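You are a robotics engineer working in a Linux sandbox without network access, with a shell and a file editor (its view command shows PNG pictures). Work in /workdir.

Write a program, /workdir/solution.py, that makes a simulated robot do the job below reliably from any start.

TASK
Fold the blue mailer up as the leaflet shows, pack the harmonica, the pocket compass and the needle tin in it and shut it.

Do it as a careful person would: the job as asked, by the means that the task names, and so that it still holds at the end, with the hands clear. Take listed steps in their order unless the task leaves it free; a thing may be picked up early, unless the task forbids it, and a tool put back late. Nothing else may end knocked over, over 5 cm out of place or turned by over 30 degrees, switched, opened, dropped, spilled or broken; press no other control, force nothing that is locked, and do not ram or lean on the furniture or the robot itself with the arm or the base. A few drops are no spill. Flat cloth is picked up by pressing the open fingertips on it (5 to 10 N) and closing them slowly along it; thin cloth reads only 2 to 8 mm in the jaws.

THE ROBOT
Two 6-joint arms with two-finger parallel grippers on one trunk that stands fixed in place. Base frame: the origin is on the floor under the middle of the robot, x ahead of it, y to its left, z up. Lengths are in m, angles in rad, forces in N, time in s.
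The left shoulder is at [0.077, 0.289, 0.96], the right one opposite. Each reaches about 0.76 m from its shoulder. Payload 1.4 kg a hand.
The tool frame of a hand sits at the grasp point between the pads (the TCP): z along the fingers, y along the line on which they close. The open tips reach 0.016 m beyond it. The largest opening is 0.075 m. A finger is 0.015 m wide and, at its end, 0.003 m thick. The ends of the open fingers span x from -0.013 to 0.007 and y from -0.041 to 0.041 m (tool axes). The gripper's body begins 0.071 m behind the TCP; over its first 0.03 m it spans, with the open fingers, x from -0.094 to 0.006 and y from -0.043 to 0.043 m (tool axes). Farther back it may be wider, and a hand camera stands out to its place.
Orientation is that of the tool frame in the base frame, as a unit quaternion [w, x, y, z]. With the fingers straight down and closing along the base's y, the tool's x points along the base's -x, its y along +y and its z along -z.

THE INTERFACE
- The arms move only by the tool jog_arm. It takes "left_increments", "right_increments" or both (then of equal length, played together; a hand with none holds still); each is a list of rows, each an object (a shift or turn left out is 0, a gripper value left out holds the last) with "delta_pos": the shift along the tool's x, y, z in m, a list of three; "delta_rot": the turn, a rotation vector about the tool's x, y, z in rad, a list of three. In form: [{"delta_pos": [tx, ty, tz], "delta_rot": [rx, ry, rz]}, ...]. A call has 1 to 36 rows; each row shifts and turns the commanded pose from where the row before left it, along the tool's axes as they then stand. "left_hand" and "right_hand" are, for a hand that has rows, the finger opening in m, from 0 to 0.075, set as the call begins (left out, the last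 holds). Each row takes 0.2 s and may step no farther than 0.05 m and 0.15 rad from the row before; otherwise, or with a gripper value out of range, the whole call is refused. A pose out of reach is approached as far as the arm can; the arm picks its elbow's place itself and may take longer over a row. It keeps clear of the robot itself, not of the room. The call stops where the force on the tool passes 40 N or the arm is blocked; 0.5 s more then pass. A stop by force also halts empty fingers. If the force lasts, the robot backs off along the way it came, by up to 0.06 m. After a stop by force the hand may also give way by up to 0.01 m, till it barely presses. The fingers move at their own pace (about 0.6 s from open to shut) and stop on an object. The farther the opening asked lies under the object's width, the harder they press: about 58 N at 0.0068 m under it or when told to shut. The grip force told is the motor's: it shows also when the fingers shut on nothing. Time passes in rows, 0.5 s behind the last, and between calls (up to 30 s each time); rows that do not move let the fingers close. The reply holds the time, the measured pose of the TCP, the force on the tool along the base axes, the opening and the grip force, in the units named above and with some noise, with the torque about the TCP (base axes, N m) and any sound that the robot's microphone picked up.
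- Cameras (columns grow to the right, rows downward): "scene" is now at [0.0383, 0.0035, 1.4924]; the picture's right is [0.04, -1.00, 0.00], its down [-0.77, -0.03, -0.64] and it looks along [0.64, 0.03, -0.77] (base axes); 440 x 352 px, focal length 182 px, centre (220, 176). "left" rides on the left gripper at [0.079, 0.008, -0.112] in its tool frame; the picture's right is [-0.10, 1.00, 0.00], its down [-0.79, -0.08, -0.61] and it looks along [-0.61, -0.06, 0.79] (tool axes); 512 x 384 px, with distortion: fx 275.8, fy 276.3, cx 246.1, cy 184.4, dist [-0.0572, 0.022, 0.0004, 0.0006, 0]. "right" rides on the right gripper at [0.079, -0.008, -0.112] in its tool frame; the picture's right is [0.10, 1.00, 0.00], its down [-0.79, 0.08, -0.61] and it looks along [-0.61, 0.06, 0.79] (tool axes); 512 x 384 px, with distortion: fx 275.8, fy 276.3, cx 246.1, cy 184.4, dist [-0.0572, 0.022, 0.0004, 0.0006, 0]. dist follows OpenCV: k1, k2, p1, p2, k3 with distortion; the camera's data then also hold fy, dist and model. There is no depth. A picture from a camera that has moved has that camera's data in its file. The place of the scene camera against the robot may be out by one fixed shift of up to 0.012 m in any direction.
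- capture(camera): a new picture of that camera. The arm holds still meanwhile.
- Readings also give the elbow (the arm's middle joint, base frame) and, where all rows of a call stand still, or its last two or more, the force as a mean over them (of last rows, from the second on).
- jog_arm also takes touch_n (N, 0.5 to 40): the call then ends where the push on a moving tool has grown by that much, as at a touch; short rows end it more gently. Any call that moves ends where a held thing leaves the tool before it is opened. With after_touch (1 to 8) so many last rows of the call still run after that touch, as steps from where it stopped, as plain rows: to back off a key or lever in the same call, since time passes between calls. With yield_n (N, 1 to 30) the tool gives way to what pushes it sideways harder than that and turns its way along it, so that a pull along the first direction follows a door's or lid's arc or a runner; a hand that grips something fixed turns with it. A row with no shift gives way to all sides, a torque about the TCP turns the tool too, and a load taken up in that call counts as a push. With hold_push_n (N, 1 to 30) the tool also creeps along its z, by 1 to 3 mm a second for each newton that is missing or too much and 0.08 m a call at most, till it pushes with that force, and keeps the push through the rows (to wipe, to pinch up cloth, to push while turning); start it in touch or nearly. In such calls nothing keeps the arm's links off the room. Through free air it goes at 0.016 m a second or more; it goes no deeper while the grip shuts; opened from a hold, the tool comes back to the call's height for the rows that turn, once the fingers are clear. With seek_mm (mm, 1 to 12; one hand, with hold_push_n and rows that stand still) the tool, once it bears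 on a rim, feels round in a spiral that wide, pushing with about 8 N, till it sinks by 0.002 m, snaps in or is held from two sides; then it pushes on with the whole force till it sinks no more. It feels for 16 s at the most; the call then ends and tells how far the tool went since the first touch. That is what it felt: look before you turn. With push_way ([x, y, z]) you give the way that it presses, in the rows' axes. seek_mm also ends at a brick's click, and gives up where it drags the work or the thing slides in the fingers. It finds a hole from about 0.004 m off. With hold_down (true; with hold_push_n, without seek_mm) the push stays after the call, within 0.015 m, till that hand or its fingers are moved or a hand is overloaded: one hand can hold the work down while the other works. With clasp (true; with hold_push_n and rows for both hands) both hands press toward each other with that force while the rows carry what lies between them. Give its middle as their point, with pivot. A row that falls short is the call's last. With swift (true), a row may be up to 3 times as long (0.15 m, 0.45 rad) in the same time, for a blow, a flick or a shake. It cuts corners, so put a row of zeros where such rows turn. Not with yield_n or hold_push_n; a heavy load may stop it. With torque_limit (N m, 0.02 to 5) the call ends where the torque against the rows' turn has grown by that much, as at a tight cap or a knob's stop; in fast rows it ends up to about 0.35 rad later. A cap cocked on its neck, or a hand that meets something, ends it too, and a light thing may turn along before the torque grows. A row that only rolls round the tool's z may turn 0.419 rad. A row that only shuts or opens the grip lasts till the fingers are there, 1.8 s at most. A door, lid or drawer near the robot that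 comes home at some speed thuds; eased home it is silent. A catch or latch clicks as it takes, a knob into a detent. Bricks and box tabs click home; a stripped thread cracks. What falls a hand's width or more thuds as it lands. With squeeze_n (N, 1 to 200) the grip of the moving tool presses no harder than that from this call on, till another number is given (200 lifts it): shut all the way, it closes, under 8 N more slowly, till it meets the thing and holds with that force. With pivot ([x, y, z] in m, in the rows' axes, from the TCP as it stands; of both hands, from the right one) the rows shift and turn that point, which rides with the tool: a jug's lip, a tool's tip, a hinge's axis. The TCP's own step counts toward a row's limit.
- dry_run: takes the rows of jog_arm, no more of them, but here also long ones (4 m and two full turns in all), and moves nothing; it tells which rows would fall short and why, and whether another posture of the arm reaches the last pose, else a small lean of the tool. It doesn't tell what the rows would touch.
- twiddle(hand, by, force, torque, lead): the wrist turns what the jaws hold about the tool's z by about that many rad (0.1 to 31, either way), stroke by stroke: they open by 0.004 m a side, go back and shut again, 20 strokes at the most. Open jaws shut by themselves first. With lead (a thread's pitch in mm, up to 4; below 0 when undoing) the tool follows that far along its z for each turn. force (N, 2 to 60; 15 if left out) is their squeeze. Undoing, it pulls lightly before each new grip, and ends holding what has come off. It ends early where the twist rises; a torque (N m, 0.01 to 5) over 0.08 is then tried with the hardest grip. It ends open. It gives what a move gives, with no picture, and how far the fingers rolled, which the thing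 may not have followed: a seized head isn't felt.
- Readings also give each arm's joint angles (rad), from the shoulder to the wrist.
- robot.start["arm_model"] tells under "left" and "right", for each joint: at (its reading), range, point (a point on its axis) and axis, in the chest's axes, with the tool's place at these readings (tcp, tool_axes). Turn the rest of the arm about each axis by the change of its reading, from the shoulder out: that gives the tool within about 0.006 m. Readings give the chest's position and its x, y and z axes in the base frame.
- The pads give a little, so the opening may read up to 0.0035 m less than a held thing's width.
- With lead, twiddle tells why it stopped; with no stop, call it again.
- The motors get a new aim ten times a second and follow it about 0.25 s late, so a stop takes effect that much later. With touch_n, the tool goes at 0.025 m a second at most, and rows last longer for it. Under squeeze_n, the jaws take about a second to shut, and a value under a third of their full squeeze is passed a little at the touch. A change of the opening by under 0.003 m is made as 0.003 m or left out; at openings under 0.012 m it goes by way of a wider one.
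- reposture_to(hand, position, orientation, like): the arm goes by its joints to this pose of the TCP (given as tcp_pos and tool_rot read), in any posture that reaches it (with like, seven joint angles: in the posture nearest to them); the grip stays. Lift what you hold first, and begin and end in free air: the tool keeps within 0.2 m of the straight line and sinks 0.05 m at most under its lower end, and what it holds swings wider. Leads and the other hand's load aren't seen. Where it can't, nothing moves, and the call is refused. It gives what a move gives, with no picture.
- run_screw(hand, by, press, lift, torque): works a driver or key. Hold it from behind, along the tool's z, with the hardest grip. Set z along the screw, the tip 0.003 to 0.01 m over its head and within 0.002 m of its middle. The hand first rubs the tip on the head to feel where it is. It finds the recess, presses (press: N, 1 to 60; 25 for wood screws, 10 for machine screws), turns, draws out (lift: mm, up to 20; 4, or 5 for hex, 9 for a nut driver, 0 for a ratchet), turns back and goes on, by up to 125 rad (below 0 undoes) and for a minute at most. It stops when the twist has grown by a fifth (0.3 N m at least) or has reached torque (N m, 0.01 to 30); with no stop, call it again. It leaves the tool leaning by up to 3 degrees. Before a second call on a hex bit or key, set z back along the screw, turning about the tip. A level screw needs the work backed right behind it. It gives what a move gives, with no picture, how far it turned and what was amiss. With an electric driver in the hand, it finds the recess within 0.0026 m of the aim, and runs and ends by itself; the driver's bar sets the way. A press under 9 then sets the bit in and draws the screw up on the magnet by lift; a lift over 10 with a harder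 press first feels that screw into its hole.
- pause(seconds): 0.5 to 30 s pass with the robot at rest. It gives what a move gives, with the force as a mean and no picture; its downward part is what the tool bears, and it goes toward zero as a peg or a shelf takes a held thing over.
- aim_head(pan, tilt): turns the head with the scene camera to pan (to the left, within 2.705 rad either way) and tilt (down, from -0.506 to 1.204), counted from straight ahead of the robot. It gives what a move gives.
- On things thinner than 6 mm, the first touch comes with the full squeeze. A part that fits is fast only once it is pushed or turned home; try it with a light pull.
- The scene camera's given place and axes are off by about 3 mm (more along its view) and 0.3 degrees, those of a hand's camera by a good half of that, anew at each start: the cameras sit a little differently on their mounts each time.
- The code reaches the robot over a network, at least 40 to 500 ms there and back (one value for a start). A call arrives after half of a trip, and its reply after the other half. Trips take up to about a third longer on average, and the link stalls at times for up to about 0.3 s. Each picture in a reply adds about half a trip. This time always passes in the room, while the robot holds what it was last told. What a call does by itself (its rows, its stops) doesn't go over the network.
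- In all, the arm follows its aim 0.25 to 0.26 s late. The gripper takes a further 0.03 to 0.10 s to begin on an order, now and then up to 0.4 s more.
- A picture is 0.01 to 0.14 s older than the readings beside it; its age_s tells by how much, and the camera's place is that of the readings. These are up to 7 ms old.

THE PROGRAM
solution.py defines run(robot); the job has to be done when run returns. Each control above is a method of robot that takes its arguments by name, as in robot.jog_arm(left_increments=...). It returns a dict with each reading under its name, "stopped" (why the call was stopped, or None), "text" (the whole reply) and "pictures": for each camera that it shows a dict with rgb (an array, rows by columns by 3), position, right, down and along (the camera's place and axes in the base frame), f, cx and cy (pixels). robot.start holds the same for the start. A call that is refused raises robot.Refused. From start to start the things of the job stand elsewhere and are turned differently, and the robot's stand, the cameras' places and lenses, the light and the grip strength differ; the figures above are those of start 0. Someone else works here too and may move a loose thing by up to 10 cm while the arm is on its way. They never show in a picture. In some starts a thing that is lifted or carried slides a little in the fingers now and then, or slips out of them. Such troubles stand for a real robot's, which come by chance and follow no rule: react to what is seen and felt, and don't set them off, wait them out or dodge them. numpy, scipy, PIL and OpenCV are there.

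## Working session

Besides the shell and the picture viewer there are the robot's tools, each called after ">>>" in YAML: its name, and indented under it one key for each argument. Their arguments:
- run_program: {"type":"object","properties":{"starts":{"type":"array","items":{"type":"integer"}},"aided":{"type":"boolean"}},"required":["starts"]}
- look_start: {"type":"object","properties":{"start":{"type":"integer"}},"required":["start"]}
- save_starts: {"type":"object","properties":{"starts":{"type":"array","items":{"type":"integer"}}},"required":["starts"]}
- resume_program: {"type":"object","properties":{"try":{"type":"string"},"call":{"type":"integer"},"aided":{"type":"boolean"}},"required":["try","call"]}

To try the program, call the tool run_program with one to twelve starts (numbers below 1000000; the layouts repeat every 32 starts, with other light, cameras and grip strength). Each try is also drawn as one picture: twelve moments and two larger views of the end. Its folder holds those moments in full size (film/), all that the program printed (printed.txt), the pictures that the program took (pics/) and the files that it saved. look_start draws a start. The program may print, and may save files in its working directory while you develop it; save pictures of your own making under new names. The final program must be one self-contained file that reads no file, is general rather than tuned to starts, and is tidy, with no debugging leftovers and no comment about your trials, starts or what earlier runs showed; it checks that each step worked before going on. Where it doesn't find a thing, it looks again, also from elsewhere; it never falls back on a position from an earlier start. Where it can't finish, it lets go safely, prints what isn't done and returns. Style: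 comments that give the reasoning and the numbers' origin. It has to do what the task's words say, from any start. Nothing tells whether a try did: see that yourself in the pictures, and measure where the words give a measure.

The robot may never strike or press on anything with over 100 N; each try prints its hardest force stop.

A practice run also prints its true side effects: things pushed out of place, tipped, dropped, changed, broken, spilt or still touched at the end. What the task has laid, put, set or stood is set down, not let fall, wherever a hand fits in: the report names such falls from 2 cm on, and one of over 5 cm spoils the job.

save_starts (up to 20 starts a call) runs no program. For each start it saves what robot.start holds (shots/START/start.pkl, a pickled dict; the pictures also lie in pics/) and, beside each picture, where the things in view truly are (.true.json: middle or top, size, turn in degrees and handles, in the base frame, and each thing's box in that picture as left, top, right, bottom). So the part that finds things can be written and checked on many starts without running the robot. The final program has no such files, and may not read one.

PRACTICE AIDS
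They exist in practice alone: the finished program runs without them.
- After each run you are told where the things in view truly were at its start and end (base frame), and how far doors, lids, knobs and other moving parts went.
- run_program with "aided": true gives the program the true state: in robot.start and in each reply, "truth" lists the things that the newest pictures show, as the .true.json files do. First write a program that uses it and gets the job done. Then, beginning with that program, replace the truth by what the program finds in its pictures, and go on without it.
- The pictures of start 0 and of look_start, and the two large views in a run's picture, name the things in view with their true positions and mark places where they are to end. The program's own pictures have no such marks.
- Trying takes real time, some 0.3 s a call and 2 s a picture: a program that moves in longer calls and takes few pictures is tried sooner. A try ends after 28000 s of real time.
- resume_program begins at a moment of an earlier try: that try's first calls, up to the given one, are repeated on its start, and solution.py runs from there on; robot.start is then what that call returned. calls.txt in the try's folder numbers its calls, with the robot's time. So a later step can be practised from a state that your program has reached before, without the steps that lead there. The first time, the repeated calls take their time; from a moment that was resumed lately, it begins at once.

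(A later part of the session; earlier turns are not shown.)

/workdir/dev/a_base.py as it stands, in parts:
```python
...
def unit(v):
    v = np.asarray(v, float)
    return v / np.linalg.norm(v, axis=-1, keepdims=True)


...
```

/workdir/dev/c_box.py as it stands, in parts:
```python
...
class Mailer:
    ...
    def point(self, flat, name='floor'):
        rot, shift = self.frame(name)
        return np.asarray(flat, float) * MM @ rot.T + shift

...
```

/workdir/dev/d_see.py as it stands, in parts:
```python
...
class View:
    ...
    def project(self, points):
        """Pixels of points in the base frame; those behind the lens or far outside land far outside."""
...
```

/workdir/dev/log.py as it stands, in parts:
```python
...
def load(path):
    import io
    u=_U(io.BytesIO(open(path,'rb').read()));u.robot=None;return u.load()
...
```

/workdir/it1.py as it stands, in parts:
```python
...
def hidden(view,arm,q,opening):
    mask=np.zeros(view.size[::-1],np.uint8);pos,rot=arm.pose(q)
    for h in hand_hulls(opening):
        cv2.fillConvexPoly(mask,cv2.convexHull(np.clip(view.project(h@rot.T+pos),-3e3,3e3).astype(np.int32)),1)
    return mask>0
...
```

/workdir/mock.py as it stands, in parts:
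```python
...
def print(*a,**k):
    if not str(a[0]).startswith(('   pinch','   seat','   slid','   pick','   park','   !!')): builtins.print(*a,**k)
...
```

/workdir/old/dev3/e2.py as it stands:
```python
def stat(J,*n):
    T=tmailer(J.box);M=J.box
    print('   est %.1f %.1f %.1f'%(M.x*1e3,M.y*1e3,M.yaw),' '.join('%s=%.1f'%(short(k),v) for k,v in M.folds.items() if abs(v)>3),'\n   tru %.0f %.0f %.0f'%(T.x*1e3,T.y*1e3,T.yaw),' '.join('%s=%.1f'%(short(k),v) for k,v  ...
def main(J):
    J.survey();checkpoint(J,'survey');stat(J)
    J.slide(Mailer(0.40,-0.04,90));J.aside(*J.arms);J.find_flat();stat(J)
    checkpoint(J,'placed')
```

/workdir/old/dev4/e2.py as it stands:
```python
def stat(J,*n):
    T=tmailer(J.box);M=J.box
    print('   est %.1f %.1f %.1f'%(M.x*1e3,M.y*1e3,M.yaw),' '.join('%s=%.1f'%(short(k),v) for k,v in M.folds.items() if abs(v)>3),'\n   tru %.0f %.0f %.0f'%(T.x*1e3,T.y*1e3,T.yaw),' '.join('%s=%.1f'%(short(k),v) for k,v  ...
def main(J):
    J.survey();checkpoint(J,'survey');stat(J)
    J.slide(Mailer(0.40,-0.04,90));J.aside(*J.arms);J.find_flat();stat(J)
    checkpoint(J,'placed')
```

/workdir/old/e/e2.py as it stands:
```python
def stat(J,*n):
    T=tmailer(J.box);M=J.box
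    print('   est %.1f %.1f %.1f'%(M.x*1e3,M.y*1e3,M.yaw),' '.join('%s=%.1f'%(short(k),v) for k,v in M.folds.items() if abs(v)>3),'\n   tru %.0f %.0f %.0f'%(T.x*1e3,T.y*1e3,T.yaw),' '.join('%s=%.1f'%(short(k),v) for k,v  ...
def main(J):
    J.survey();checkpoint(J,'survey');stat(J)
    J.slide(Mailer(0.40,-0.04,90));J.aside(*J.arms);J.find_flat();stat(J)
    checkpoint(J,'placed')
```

```bash
cd /workdir && for r in 046_start24 048_start24 050_start24; do echo "## $r"; grep -B14 -A8 "click" runs/$r/printed.txt | cut -c1-200 | head -60; done; for r in 063_start2 064_start2 065_start2 066_start2; do echo "## $r"; grep -A14 "roll_in" runs/$r/notes.txt | cut -c1-200 | tail -32; done
```

```text
## 046_start24
start fw=85.0 bw=None rfe=89.5 rbe=89.5 row=90.0 rwt=68.0 riw=112.0 | [0.441, 0.051, 0.741] -81.0 0
    r at [ -5.8 -83.2  27.3] lag [ 0.8 -0.8  2.7] [-0.3 -0.4 -1. ] push [ 0.   0.  -0.2] F [2.8 2.1 0.6] gap 8.4
down 15 fw=85.0 bw=None rfe=89.5 rbe=89.5 row=90.0 rwt=68.0 riw=112.0 | [0.441, 0.051, 0.741] -81.0 0
    r at [ -9.  -82.1  25.4] lag [ 4.  -1.9  4.6] [-0.3 -0.9 -1.5] push [  0.   0. -15.] F [ 4.6  1.  12.2] gap 8.4
sq 15 fw=85.0 bw=None rfe=89.5 rbe=89.5 row=90.0 rwt=68.5 riw=111.5 | [0.441, 0.051, 0.741] -81.0 0
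    r at [ -9.2 -81.8  25.3] lag [ 4.2 -2.2  4.7] [-0.3 -0.8 -1.5] push [  0.   0. -15.] F [ 1.5 -0.  12.6] gap 8.8
   >> 770.9 heard: click
sq 7 fw=87.6 bw=None rfe=89.5 rbe=89.5 row=89.7 rwt=80.3 riw=100.1 | [0.441, 0.051, 0.741] -81.0 0
    r at [ -9.8 -82.4  23.3] lag [ 4.8 -1.6  6.7] [-0.4 -0.5 -1.5] push [  0.   0. -15.] F [3.2 1.2 7.6] gap 9.4
0 fw=87.8 bw=None rfe=89.5 rbe=89.5 row=89.7 rwt=80.3 riw=100.1 | [0.441, 0.051, 0.742] -81.0 0
    r at [ -5.8 -83.8  24.9] lag [ 0.8 -0.2  5.1] [-0.5  0.1 -1.2] push [0. 0. 0.] F [1.  0.5 0.7] gap 9.4
open fw=88.1 bw=None rfe=89.4 rbe=89.4 row=89.6 rwt=80.0 riw=99.2 | [0.441, 0.051, 0.742] -81.0 0
    r at [ -5.9 -83.3  25.2] lag [ 0.9 -0.7  4.8] [-0.5  0.1 -1.2] push [0. 0. 0.] F [-0.8  0.5 -1.5] gap 30.4
== checkpoint side call 543 t None
## 048_start24
start fw=85.6 bw=None row=90.0 rwt=72.7 riw=107.5  at [ -8.  -87.1  25.5] F [-2.9 -1.2 23.2] gap 8.4
down 15 fw=85.6 bw=None row=90.0 rwt=72.7 riw=107.4  at [-11.  -88.1  22.4] F [-1.  -1.6 24.4] gap 8.4
   >> 881.0 heard: click
sq 10 fw=87.3 bw=None row=89.6 rwt=92.3 riw=88.1  at [-17.3 -89.8   2.3] F [ 2.   1.  13.2] gap 9.2
sq 7 fw=87.4 bw=None row=89.6 rwt=92.3 riw=88.1  at [-17.2 -90.    2.2] F [ 1.   0.6 14. ] gap 9.2
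sq 4 fw=87.5 bw=None row=89.6 rwt=92.3 riw=88.1  at [-17.6 -89.6   2.1] F [ 1.4  1.6 15.5] gap 9.2
sq 2 fw=87.5 bw=None row=89.6 rwt=92.3 riw=88.1  at [-17.6 -89.7   2.1] F [ 1.   2.1 15.6] gap 9.2
0 fw=87.6 bw=None row=89.6 rwt=92.3 riw=88.1  at [-15.  -87.5   3.6] F [-1.4 -0.7 12.8] gap 9.2
full fw=87.6 bw=None row=89.6 rwt=92.4 riw=88.1  at [-14.9 -87.6   3.6] F [ 0.  -1.  13.2] gap 8.6
   >> 898.5 stopped in row 4 (left hand): the held thing left the tool; the commanded pose is now the measured one
touch fw=87.7 bw=87.9 low=59.1 lwt=51.8 liw=65.9  at [20.5 75.  75.8] F [-2.7  1.5  4.8] gap 0.0
## 050_start24
11 fw=85.0 bw=89.3 row=86.8 rwt=2.8 riw=2.2  at [ -2 -96 111] push [-0.   0.2  0.8] lag [-3 -2 -3]
23 fw=85.0 bw=89.3 row=90.4 rwt=61.8 riw=12.6  at [ -4 -51  80] push [ 0.   1.6 -2.1] lag [-1  2  1]
35 fw=85.0 bw=89.3 row=90.3 rwt=96.7 riw=30.1  at [ -5 -41  38] push [ 0.  -0.6 -2.1] lag [0 0 1]
8 fw=85.0 bw=89.3 row=89.8 rwt=74.6 riw=105.6  at [ -8 -83  29] push [  0.   0. -13.] lag [3 1 3]
   >> 757.9 heard: click
True
   est 441.0 48.0 8.0 fw=88.1 bw=89.1 tf=16.8 lfe=84.8 lbe=78.2 rfe=89.4 rbe=89.4 row=89.6 rwt=80.4 riw=98.8 
   tru 440 51 9 fw=88.1 bw=89.1 tf=16.8 lfe=84.8 lbe=78.2 rfe=89.4 rbe=89.4 row=89.6 rwt=80.4 riw=98.8
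   est 420.0 0.0 0.0 fw=88.3 bw=89.1 tf=16.8 lfe=84.8 lbe=78.2 rfe=89.5 rbe=89.5 row=89.7 rwt=80.8 riw=99.6 
   tru 422 0 0 fw=88.3 bw=89.1 tf=16.8 lfe=84.8 lbe=78.2 rfe=89.5 rbe=89.5 row=89.7 rwt=80.8 riw=99.6
== checkpoint one call 542 t None
   est 420.0 0.0 0.0 fw=88.5 bw=88.2 tf=16.8 lfe=84.8 lbe=78.2 low=56.3 rfe=89.5 rbe=89.5 row=89.9 rwt=81.1 riw=99.3 
   tru 423 1 -1 fw=88.5 bw=88.2 tf=16.8 lfe=84.8 lbe=78.2 low=56.3 lwt=1.1 liw=1.1 rfe=89.5 rbe=89.5 row=89.9 rwt=81.1 riw=99.3
11 fw=88.5 bw=88.2 low=86.2 lwt=3.4 liw=2.6  at [ -5  96 109] push [0.  0.6 1.3] lag [ 0  1 -1]
23 fw=88.5 bw=88.2 low=90.4 lwt=59.8 liw=12.9  at [-1 50 81] push [-0.  -0.7 -0.8] lag [-4 -2  0]
35 fw=88.5 bw=88.3 low=90.4 lwt=99.7 liw=22.7  at [ 0 40 39] push [-0.   0.7 -0.1] lag [-5  1 -1]
   >> 861.3 stopped in row 3 (left hand): the held thing left the tool; the commanded pose is now the measured one
8 fw=88.6 bw=88.3 low=89.8 lwt=76.1 liw=104.2  at [-4 84 28] push [  0.   0. -13.] lag [-1 -2  4]
   >> 871.4 heard: click
True
   est 423.0 1.0 -1.0 fw=88.7 bw=88.5 tf=16.8 lfe=89.4 lbe=89.4 low=89.6 lwt=80.8 liw=98.5 rfe=89.8 rbe=89.8 row=90.3 rwt=81.6 riw=98.8 
   tru 424 1 -1 fw=88.7 bw=88.5 tf=16.8 lfe=89.4 lbe=89.4 low=89.6 lwt=80.8 liw=98.5 rfe=89.8 rbe=89.8 row=90.3 rwt=81.6 riw=98.8
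== checkpoint two call 615 t None
## 063_start2
713 M roll_in<fold_side err -5 1 -0.8 (prior -9 1 -2.4) fw=80(+9) bw=91 l=-8(+3) tf=20 lfe=86 lbe=89 rfe=86(-4) rbe=85(+11) row=57(-15) misfit 0.03
743    seat 10 -0.0 8.4 
744    seat 7 -0.0 8.4 
745    seat 4 0.1 8.4 
746    seat 2 0.1 8.4 
752 TROUBLE the right side has not clicked home @ fold_side:1847<right_side:1860<steps:2004
## 064_start2
715 M roll_in<fold_side err -3 3 -0.3 (prior -3 0 -0.7) fw=80(+9) bw=91 l=-8 tf=20(+3) lfe=87(-3) lbe=90 rfe=86(-4) rbe=85(+10) row=42 misfit 0.02
721   w 0 fw=80 bw=91 rfe=86 rbe=85 row=42 rwt=1 riw=1 | at [  -5 -177   61] push [-0.   0.1  0.2] lag [0 0 1]
723   w 2 fw=80 bw=91 rfe=86 rbe=85 row=49 rwt=1 riw=1 | at [  -5 -163   78] push [-0.   0.3  0.7] lag [ 0 -2 -1]
725   w 4 fw=80 bw=91 rfe=86 rbe=87 row=59 rwt=1 riw=1 | at [  -6 -149   89] push [-0.   0.3  0.8] lag [ 1 -2  0]
727   w 6 fw=80 bw=91 rfe=86 rbe=88 row=69 rwt=2 riw=1 | at [  -6 -132   99] push [-0.   0.3  1. ] lag [ 1 -2 -1]
729   w 8 fw=80 bw=91 rfe=86 rbe=89 row=78 rwt=3 riw=2 | at [  -6 -115  105] push [-0.   0.2  1.1] lag [ 1 -1  0]
731   w 10 fw=80 bw=91 rfe=89 rbe=89 row=87 rwt=4 riw=3 | at [  2 -96 116] push [-0.  -0.1  1.2] lag [-7 -2 -9]
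733   w 12 fw=80 bw=91 rfe=90 rbe=90 row=90 rwt=9 riw=8 | at [  0 -80 116] push [ 0.   1.5 -0.2] lag [-5 -3 -9]
735   w 14 fw=80 bw=91 rfe=90 rbe=90 row=90 rwt=12 riw=10 | at [  1 -74 107] push [-0.   1.1 -1.7] lag [-6  0 -3]
737   w 16 fw=80 bw=91 rfe=90 rbe=90 row=90 rwt=22 riw=13 | at [  1 -66 101] push [-0.   0.9 -2.5] lag [-6  0 -3]
739   w 18 fw=80 bw=91 rfe=90 rbe=90 row=90 rwt=32 riw=13 | at [  2 -59  96] push [ 0.   0.5 -3.1] lag [-7  1 -3]
741   w 20 fw=80 bw=91 rfe=90 rbe=90 row=90 rwt=45 riw=13 | at [  3 -53  89] push [-0.   0.3 -3.8] lag [-8  0 -2]
743   w 22 fw=80 bw=91 rfe=90 rbe=90 row=90 rwt=62 riw=12 | at [  1 -51  78] push [ 0.  -0.2 -4.3] lag [-6  2  2]
745   w 24 fw=80 bw=91 rfe=90 rbe=90 row=90 rwt=67 riw=16 | at [  1 -49  74] push [-0.  -0.7 -4.2] lag [-6  3  1]
747   w 26 fw=80 bw=91 rfe=90 rbe=90 row=90 rwt=68 riw=20 | at [  3 -50  70] push [-0.  -0.9 -4.3] lag [-8  5 -2]
## 065_start2
713 M roll_in<fold_side err -5 0 -0.2 (prior -11 2 -2.4) fw=80(+8) bw=91 l=-8(+3) tf=20 lfe=87(-3) lbe=88(+3) rfe=86(-4) rbe=85(+11) row=43 riw=1(-3) misfit 0.03
743   r {'rows': 3, 'opening': 0, 'squeeze_n': 12} fw=81 bw=91 rfe=90 rbe=90 row=90 rwt=68 riw=112 grip 34.3 gap 8.7 [ -5.2 -86.1  30.3]
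747   r {'rows': 2} fw=81 bw=91 rfe=90 rbe=90 row=90 rwt=68 riw=112 grip 34.1 gap 8.7 [ -9.3 -87.1  27.4]
747    seat 12 2.8 8.7 34.1 
751   r {'rows': 2, 'opening': 0.016, 'squeeze_n': 200} fw=81 bw=91 rfe=89 rbe=89 row=89 rwt=66 riw=104 grip 1.1 gap 15.7 [ -5.2 -83.7  30.3]
755   r {'rows': 3, 'opening': 0, 'squeeze_n': 8} fw=81 bw=91 rfe=90 rbe=90 row=90 rwt=62 riw=117 grip 32.9 gap 8.4 [ -6.  -85.8  36.8]
759   r {'rows': 2} fw=81 bw=91 rfe=90 rbe=90 row=90 rwt=62 riw=118 grip 32.8 gap 8.4 [-11.4 -85.7  32.8]
759    seat 8 3.8 8.4 32.8 
763   r {'rows': 2, 'opening': 0.016, 'squeeze_n': 200} fw=81 bw=91 rfe=89 rbe=90 row=90 rwt=58 riw=110 grip 0.4 gap 16.2 [ -7.3 -82.6  35.9]
767   r {'rows': 3, 'opening': 0, 'squeeze_n': 16} fw=81 bw=91 rfe=90 rbe=90 row=90 rwt=59 riw=120 grip 13.2 gap 8.7 [ -4.7 -87.2  38.5]
771   r {'rows': 2} fw=81 bw=91 rfe=90 rbe=90 row=90 rwt=61 riw=119 grip 13.5 gap 8.7 [ -9.2 -87.9  34.5]
771    seat 16 3.9 8.7 13.5 
775   r {'rows': 2, 'opening': 0.016, 'squeeze_n': 200} fw=81 bw=91 rfe=89 rbe=90 row=90 rwt=59 riw=109 grip 0.9 gap 15.7 [ -6.7 -84.3  36.6]
779   r {'rows': 3, 'opening': 0, 'squeeze_n': 5} fw=81 bw=91 rfe=90 rbe=90 row=90 rwt=59 riw=120 grip 3.7 gap 9.299999999999999 [ -6.6 -86.4  36.9]
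783   r {'rows': 2} fw=81 bw=91 rfe=90 rbe=90 row=90 rwt=61 riw=118 grip 3.2 gap 9.299999999999999 [-27.5 -87.8   2.9]
## 066_start2grep: runs/066_start2/notes.txt: No such file or directory
```

```bash
cd /workdir && cat dev/e2.py; grep -n "heard" runs/068_start*/notes.txt runs/067_start*/notes.txt; python3 - <<'E'
import json
d=json.load(open('shots/0/pics/000_scene.true.json'))
for t in (d if isinstance(d,list) else d.get('things',d)):
    if 'inner' in t['name'] or 'top' in t['name'] or 'outer' in t['name'] or t['name']=='blue mailer': print(t)
E
```

```text
WATCHING=None;KEEP=False;SHOW=('fw','bw','rfe','rbe','row','rwt','riw')
_rest=Body.rest
def rest(s,*a,**k):
    _rest(s,*a,**k)
    if 'roll_in' in caller(2,1):
        JJ.look(a[0]);JJ.look(None);note('  r',k,ang('fw','bw','rfe','rbe','row','rwt','riw'),'grip',a[0].grip,'gap',a[0].gap*1e3,JJ.box.local(a[0].pose(tip=a[0].tip)[0]))
Body.rest=rest
def main(J):
    global JJ;JJ=J
    steps(J,'right_side')
runs/068_start22/notes.txt:108:867    >> 1107.2 heard: thud
runs/068_start5/notes.txt:101:831    >> 964.9 heard: click
runs/067_start13/notes.txt:83:660    >> 810.4 heard: click
runs/067_start13/notes.txt:84:661    slid 9.0 25.1 heard: click
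runs/067_start13/notes.txt:93:758    >> 915.1 heard: click
runs/067_start13/notes.txt:95:760    seat 0.009 9.4 3.9 heard: click
runs/067_start22/notes.txt:80:711    >> 936.0 heard: click
runs/067_start22/notes.txt:81:711    seat 0.009 9.1 56.0 heard: click
runs/067_start24/notes.txt:78:682    >> 942.1 heard: click
runs/067_start24/notes.txt:80:684    seat 0.009 9.2 13.7 heard: click
{'name': 'blue mailer', 'centre': [0.397, 0.024, 0.741], 'size': [0.176, 0.103, 0.003], 'yaw': -75.0, 'tilt': 0, 'foot_top_z': [0.74, 0.743], 'box': [197, 208, 241, 237]}
{'name': 'blue mailer left outer wall', 'centre': [0.365, 0.14, 0.741], 'moves': 'turns', 'axis': [0.96, 0.26, 0.0], 'pivot': [0.374, 0.109, 0.741], 'now': -0.0, 'shut_open': [90.0, 0.0], 'box': [184, 215, 201, 241]}
{'name': 'blue mailer left wall top', 'centre': [0.356, 0.173, 0.741], 'moves': 'turns', 'axis': [0.96, 0.26, 0.0], 'pivot': [0.357, 0.17, 0.741], 'now': -0.0, 'shut_open': [90.0, 0.0]}
{'name': 'blue mailer left inner wall', 'centre': [0.347, 0.206, 0.741], 'handles': [[0.341, 0.229, 0.741]], 'moves': 'turns', 'axis': [0.96, 0.26, 0.0], 'pivot': [0.355, 0.176, 0.741], 'now': -0.0, 'shut_open': [90.0, 0.0], 'box': [168, 220, 184, 243]}
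{'name': 'blue mailer right outer wall', 'centre': [0.428, -0.092, 0.741], 'moves': 'turns', 'axis': [-0.96, -0.26, 0.0], 'pivot': [0.42, -0.061, 0.741], 'now': -0.0, 'shut_open': [90.0, 0.0], 'box': [235, 205, 255, 228]}
```

```bash
cd /workdir && for s in 5 22 24 13; do echo "## $s"; grep "seat\|slid\|heard\|TROUBLE\|rwt\|lwt" runs/067_start$s/notes.txt | cut -c1-200 | head -24; done; ls runs/068_start13/pics | head -60 | tr '\n' ' '; cat lib.py mont.py
```

```text
## 5
165 M slide<place_blank err -0 0 0.5 (prior 0 0 0.5)  misfit 0.01
171 M slide<place_blank err -0 -1 -0.1 (prior -10 -9 7.0)  misfit 0.00
178 M slide<place_blank err 0 -2 0.0 (prior -0 -1 -0.1)  misfit 0.01
184 M slide<place_blank err 1 -1 0.0 (prior -3 -3 2.0)  misfit 0.01
701    seat 0.0125 13.0 0.3 
703    slid 13.0 1.0 
706    seat 0.009 9.4 6.1 
708    slid 9.4 5.8 
709    seat 0.009 9.4 5.7 
711    slid 9.4 5.7 
712    seat 0.006 8.6 32.1 
714    slid 8.6 32.6 
715    seat 0.0095 9.6 2.6 
717    slid 9.6 2.6 
723 TROUBLE the right side has not clicked home @ fold_side:1850<right_side:1863<steps:2007
## 22
144 M slide<place_blank err 0 1 0.7 (prior 0 0 0.5)  misfit 0.01
150 M slide<place_blank err -0 -1 0.1 (prior -33 -2 -11.0)  misfit 0.01
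157 M slide<place_blank err -0 -0 0.1 (prior -0 -1 0.1)  misfit 0.01
163 M slide<place_blank err -1 -0 -0.1 (prior -21 -4 -7.0)  misfit 0.01
170 M slide<place_blank err -1 -0 -0.1 (prior -1 -0 -0.1)  misfit 0.01
176 M slide<place_blank err -0 -0 0.3 (prior -14 -0 -2.0)  misfit 0.01
708    seat 0.0125 12.3 10.1 
710    slid 12.3 9.2 
711    >> 936.0 heard: click
711    seat 0.009 9.1 56.0 heard: click
726 M pinch<pinch_side err -0 -2 0.2 (prior 1 -1 5.1) fw=82(+14) bw=89 l=-6 tf=16(+5) lfe=-40(+126) lbe=87(+7) llw=-0(+3) rfe=-56(+146) rbe=89 row=90 rwt=81(+9) riw=98(-8) misfit 0.03
746 M tilt_up<fold_side err -1 -5 -0.5 (prior -2 -1 0.0) fw=83(+17) bw=89 l=-6 tf=16(+5) lfe=-40(+126) lbe=87(+3) rfe=-61(+151) rbe=89 row=90 rwt=80(+10) riw=100(-10) misfit 0.02
784 M roll_in<fold_side err -4 -1 0.7 (prior -2 0 0.5) fw=82(+18) bw=89 l=-6 tf=16(+3) lfe=-40(+126) lbe=87(+7) low=55(-14) liw=1(-3) rfe=-61(+151) rbe=90 row=90 rwt=81(+9) riw=100(-10) misfit 0.03
811    seat 0.0125 15.0 27.7 
813    slid 14.3 22.8 
816    seat 0.009 8.4 55.9 
818    slid 8.4 56.5 
819    seat 0.009 8.4 56.5 
821    slid 8.4 55.6 
822    seat 0.006 8.8 29.4 
824    slid 8.8 29.5 
827    seat 0.0095 10.9 9.7 
829    slid 10.9 8.9 
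835 TROUBLE the left side has not clicked home @ fold_side:1850<left_side:1868<steps:2007
## 24
131 M slide<place_blank err -1 -1 0.4 (prior 0 0 0.4)  misfit 0.01
137 M slide<place_blank err -1 -0 -0.1 (prior -7 -6 -2.0)  misfit 0.01
679    seat 0.0125 15.6 25.4 
681    slid 14.8 22.0 
682    >> 942.1 heard: click
684    seat 0.009 9.2 13.7 heard: click
697 M pinch<pinch_side err -0 -0 -0.4 (prior -4 -2 1.8) fw=82(+12) bw=91 l=-4 tf=17(+4) lfe=-42(+127) lbe=87(+8) rfe=-57(+147) rbe=90 row=90 rwt=81(+9) riw=98(-8) misfit 0.03
717 M tilt_up<fold_side err -2 -2 -0.5 (prior -1 -1 0.0) fw=82(+15) bw=91 l=-4 tf=17 lfe=-42(+127) lbe=87(+5) rfe=-56(+146) rbe=90 row=90 rwt=81(+9) riw=99(-9) misfit 0.02
754 M roll_in<fold_side err -3 0 0.0 (prior -0 0 0.5) fw=82(+16) bw=91 l=-4(+3) tf=17 lfe=-43(+128) lbe=87(+11) low=43 rfe=-59(+149) rbe=90 row=90 rwt=82(+8) riw=99(-9) misfit 0.03
781    seat 0.0125 16.6 30.0 
783    slid 16.0 27.1 
784    seat 0.009 15.0 49.7 
786    slid 14.0 49.8 
787    seat 0.009 13.6 30.2 
789    slid 13.0 27.8 
790    seat 0.006 8.8 32.8 
792    slid 8.6 33.1 
795    seat 0.0095 10.8 6.8 
797    slid 10.8 6.1 
803 TROUBLE the left side has not clicked home @ fold_side:1850<left_side:1868<steps:2007
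## 13
133 M slide<place_blank err -0 -0 0.6 (prior 0 0 0.6)  misfit 0.01
139 M slide<place_blank err -0 -1 0.2 (prior -9 -21 -1.0)  misfit 0.01
146 M slide<place_blank err -1 -0 0.3 (prior -0 -1 0.2)  misfit 0.01
152 M slide<place_blank err 1 -0 0.7 (prior -3 -7 0.0)  misfit 0.01
648    seat 0.0125 12.5 4.2 
650    slid 12.6 6.1 
653    seat 0.009 8.6 43.4 
655    slid 8.6 43.3 
656    seat 0.009 8.6 43.5 
658    slid 8.6 43.5 
659    seat 0.006 9.0 25.7 
660    >> 810.4 heard: click
661    slid 9.0 25.1 heard: click
674 M pinch<pinch_side err 1 -2 0.4 (prior -2 -2 1.6) fw=82(+14) bw=90 l=-8 tf=17 lfe=-41(+121) lbe=88(+5) rfe=-56(+146) rbe=90 row=90 rwt=80(+10) riw=99(-9) rlw=0(-3) misfit 0.03
694 M tilt_up<fold_side err -1 -4 -0.3 (prior 2 -2 -0.0) fw=82(+15) bw=90 l=-8 tf=17(+4) lfe=-41(+121) lbe=88(+4) rfe=-58(+148) rbe=90 row=90 rwt=80(+10) riw=100(-10) misfit 0.03
729 M roll_in<fold_side err -2 -1 0.0 (prior 1 -1 0.7) fw=82(+16) bw=90 l=-8 tf=17(+4) lfe=-42(+122) lbe=88(+7) low=41 liw=1(-3) rfe=-58(+148) rbe=90 row=90 rwt=80(+10) riw=100(-10) misfit 0.03
755    seat 0.0125 14.6 16.3 
757    slid 14.3 15.1 
758    >> 915.1 heard: click
760    seat 0.009 9.4 3.9 heard: click
771 M left_side err 1 -2 1.0 (prior 1 2 1.0) fw=82(+8) bw=90 l=-8 tf=17(+6) lfe=-57(+147) lbe=89 low=90 lwt=85(+5) liw=94(-4) rfe=-58(+148) rbe=90 row=90 rwt=80(+10) riw=99(-9) misfit 0.02
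830 TROUBLE the harmonica is out of reach @ rake:1347<park:1322<pack:1364<pack_all:1875<steps:2007
000_left.json 000_left.png 000_right.json 000_right.png 000_scene.json 000_scene.png 005_scene.json 005_scene.png 009_left.json 009_left.png 013_left.json 013_left.png 017_left.json 017_left.png 021_left.json 021_left.png 024_left.json 024_left.png 029_left.json 029_left.png 032_left.json 032_left.png 037_left.json 037_left.png 042_left.json 042_left.png 045_left.json 045_left.png 049_left.json 049_left.png 052_left.json 052_left.png 058_right.json 058_right.png 062_right.json 062_right.png 065_right.json 065_right.png 069_right.json 069_right.png 073_right.json 073_right.png 077_right.json 077_right.png 082_right.json 082_right.png 086_right.json 086_right.png 090_right.json 090_right.png 093_right.json 093_right.png 098_right.json 098_right.png 1002_left.json 1002_left.png 1008_scene.json 1008_scene.png 1009_left.json 1009_left.png import glob
_src=''.join(open(f).read() for f in sorted(glob.glob('/workdir/dev/[a-w]_*.py')))+open('/workdir/dev/x_util.py').read()+open('/workdir/dev/log.py').read()
exec(compile(_src,'lib','exec'))
import sys
from PIL import Image, ImageDraw
import os
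out=sys.argv[1]; cols=int(sys.argv[2]); sc=float(sys.argv[3]); fs=sys.argv[4:]
ims=[]
for f in fs:
    m=Image.open(f).convert('RGB')
    if ('left' in f or 'right' in f) and 'pics' in f: m=m.rotate(180)
    m=m.resize((int(m.width*sc),int(m.height*sc)),Image.LANCZOS)
    ImageDraw.Draw(m).text((3,3),os.path.basename(f),fill=(255,255,0))
    ims.append(m)
w=max(m.width for m in ims);h=max(m.height for m in ims)
W=Image.new('RGB',(w*cols,h*((len(ims)+cols-1)//cols)))
for i,m in enumerate(ims): W.paste(m,(i%cols*w,i//cols*h))
W.save(out)
```

```bash
cd /workdir && ls runs/068_start13/pics/*.png | awk -F/ '{print $NF}' | sort -n | tr '\n' ' ' | cut -c1-3000; python3 mont.py v/a.png 2 1.6 runs/068_start13/pics/029_left.png runs/068_start13/pics/037_left.png runs/068_start13/pics/082_right.png runs/068_start13/pics/086_right.png
```

```text
000_left.png 000_right.png 000_scene.png 005_scene.png 009_left.png 013_left.png 017_left.png 021_left.png 024_left.png 029_left.png 032_left.png 037_left.png 042_left.png 045_left.png 049_left.png 052_left.png 058_right.png 062_right.png 065_right.png 069_right.png 073_right.png 077_right.png 082_right.png 086_right.png 090_right.png 093_right.png 098_right.png 105_right.png 124_right.png 127_right.png 146_right.png 152_right.png 172_right.png 178_scene.png 179_left.png 180_right.png 185_scene.png 186_left.png 187_right.png 192_scene.png 193_left.png 194_right.png 198_scene.png 199_left.png 200_right.png 205_scene.png 206_left.png 207_right.png 215_scene.png 216_left.png 217_right.png 233_scene.png 234_left.png 235_right.png 241_scene.png 242_left.png 243_right.png 251_scene.png 252_left.png 253_right.png 268_scene.png 269_left.png 270_right.png 276_scene.png 277_left.png 278_right.png 284_scene.png 285_left.png 286_right.png 302_scene.png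 303_left.png 304_right.png 310_scene.png 311_left.png 312_right.png 320_scene.png 321_left.png 322_right.png 359_scene.png 360_left.png 361_right.png 391_scene.png 392_left.png 393_right.png 398_scene.png 399_left.png 400_right.png 407_scene.png 408_left.png 409_right.png 439_scene.png 440_left.png 441_right.png 445_scene.png 446_left.png 447_right.png 465_scene.png 466_left.png 467_right.png 501_scene.png 502_left.png 503_right.png 507_scene.png 508_left.png 509_right.png 543_scene.png 544_left.png 545_right.png 553_scene.png 554_left.png 555_right.png 569_scene.png 570_left.png 571_right.png 605_scene.png 606_left.png 607_right.png 611_scene.png 612_left.png 613_right.png 647_scene.png 648_left.png 649_right.png 657_scene.png 658_left.png 659_right.png 674_scene.png 675_left.png 676_right.png 710_scene.png 711_left.png 712_right.png 716_scene.png 717_left.png 718_right.png 747_right.png 749_right.png 752_right.png 754_right.png 756_right.png 764_scene.png 765_left.png 766_right.png 770_scene.png 771_left.png 772_right.png 792_scene.png 793_left.png 794_right.png 825_scene.png 826_left.png 827_right.png 858_left.png 860_left.png 863_left.png 865_left.png 867_left.png 875_scene.png 876_left.png 877_right.png 880_scene.png 881_left.png 882_right.png 887_right.png 900_right.png 914_right.png 920_right.png 929_right.png 942_right.png 948_left.png 968_left.png 973_left.png 986_left.png 1002_left.png 1008_scene.png 1009_left.png 1010_right.png 1025_scene.png 1026_left.png 1027_right.png 1067_scene.png 1068_left.png 1069_right.png 1070_scene.png 1071_left.png 1072_right.png 1085_scene.png 1086_left.png 1087_right.png 1131_scene.png 1132_left.png 1133_right.png 1145_scene.png 1146_left.png 1147_right.png 1197_scene.png 1198_left.png 1199_right.png 
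```

View /workdir/v/a.png

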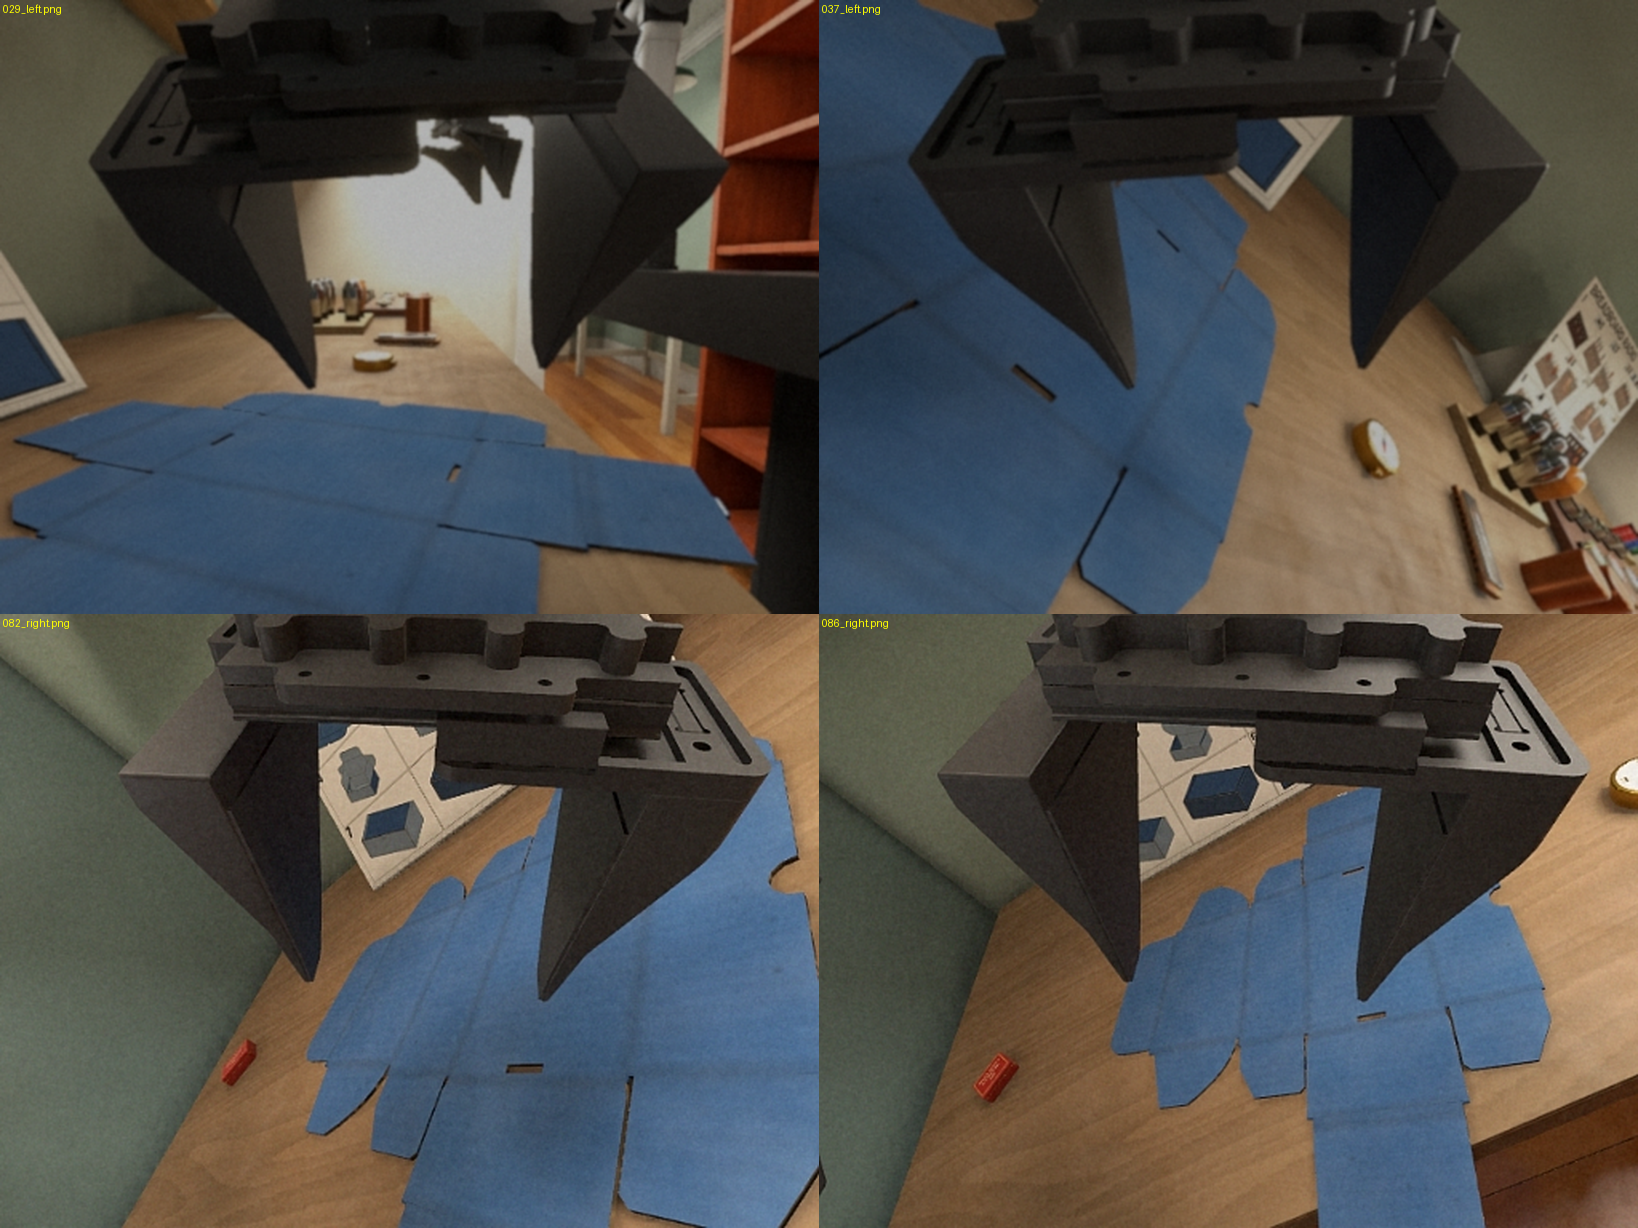

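```bash
cd /workdir && cat > slot.py <<'E'
from lib import *
import glob
rows=[]
for run in ('068_start13','068_start5','068_start22','068_start24'):
    d=load(sorted(glob.glob('runs/%s/f*.pk'%run))[0]);M=d['box']
    for (u0,v0,w) in ((0,83,3),(0,-83,3),(0,220,3),(0,-220,3)):
        c=M.point((u0,v0,w));cand=[]
        for V in d['views']:
            px=V.project(c)
            if (px>20).all() and (px<V.size-20).all() and not V.hidden[int(px[1])-12:int(px[1])+12,int(px[0])-12:int(px[0])+12].any():
                cand.append((np.linalg.norm(V.pos-c)/max(.2,unit(V.pos-c)[2]),id(V),V))
        cand.sort();ims=[]
        for _,_,V in cand[:2]:
            g=np.mgrid[-20:20:0.2,-12:12:0.2]
            P=M.point(np.stack([g[0]+u0,np.sign(v0)*g[1]+v0,g[0]*0+w],-1));px=V.project(P).astype(np.float32)
            im=cv2.remap(V.rgb[:,:,::-1].copy(),px[...,0],px[...,1],cv2.INTER_CUBIC)
            for k in range(-10,11,5): cv2.line(im,(60+k*5,0),(60+k*5,12 if k else 30),(0,255,255),1)
            for k in range(-15,16,5): cv2.line(im,(0,100+k*5),(8 if k else 20,100+k*5),(0,255,255),1)
            ims.append(im)
        while len(ims)<2: ims.append(np.zeros((200,120,3),np.uint8))
        rows.append(np.hstack(ims))
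cv2.imwrite('v/a.png',cv2.resize(np.vstack([np.hstack(rows[i:i+4]) for i in range(0,16,4)]),None,fx=1.4,fy=1.4))
E
python3 slot.py
```

```text
(no output)
```

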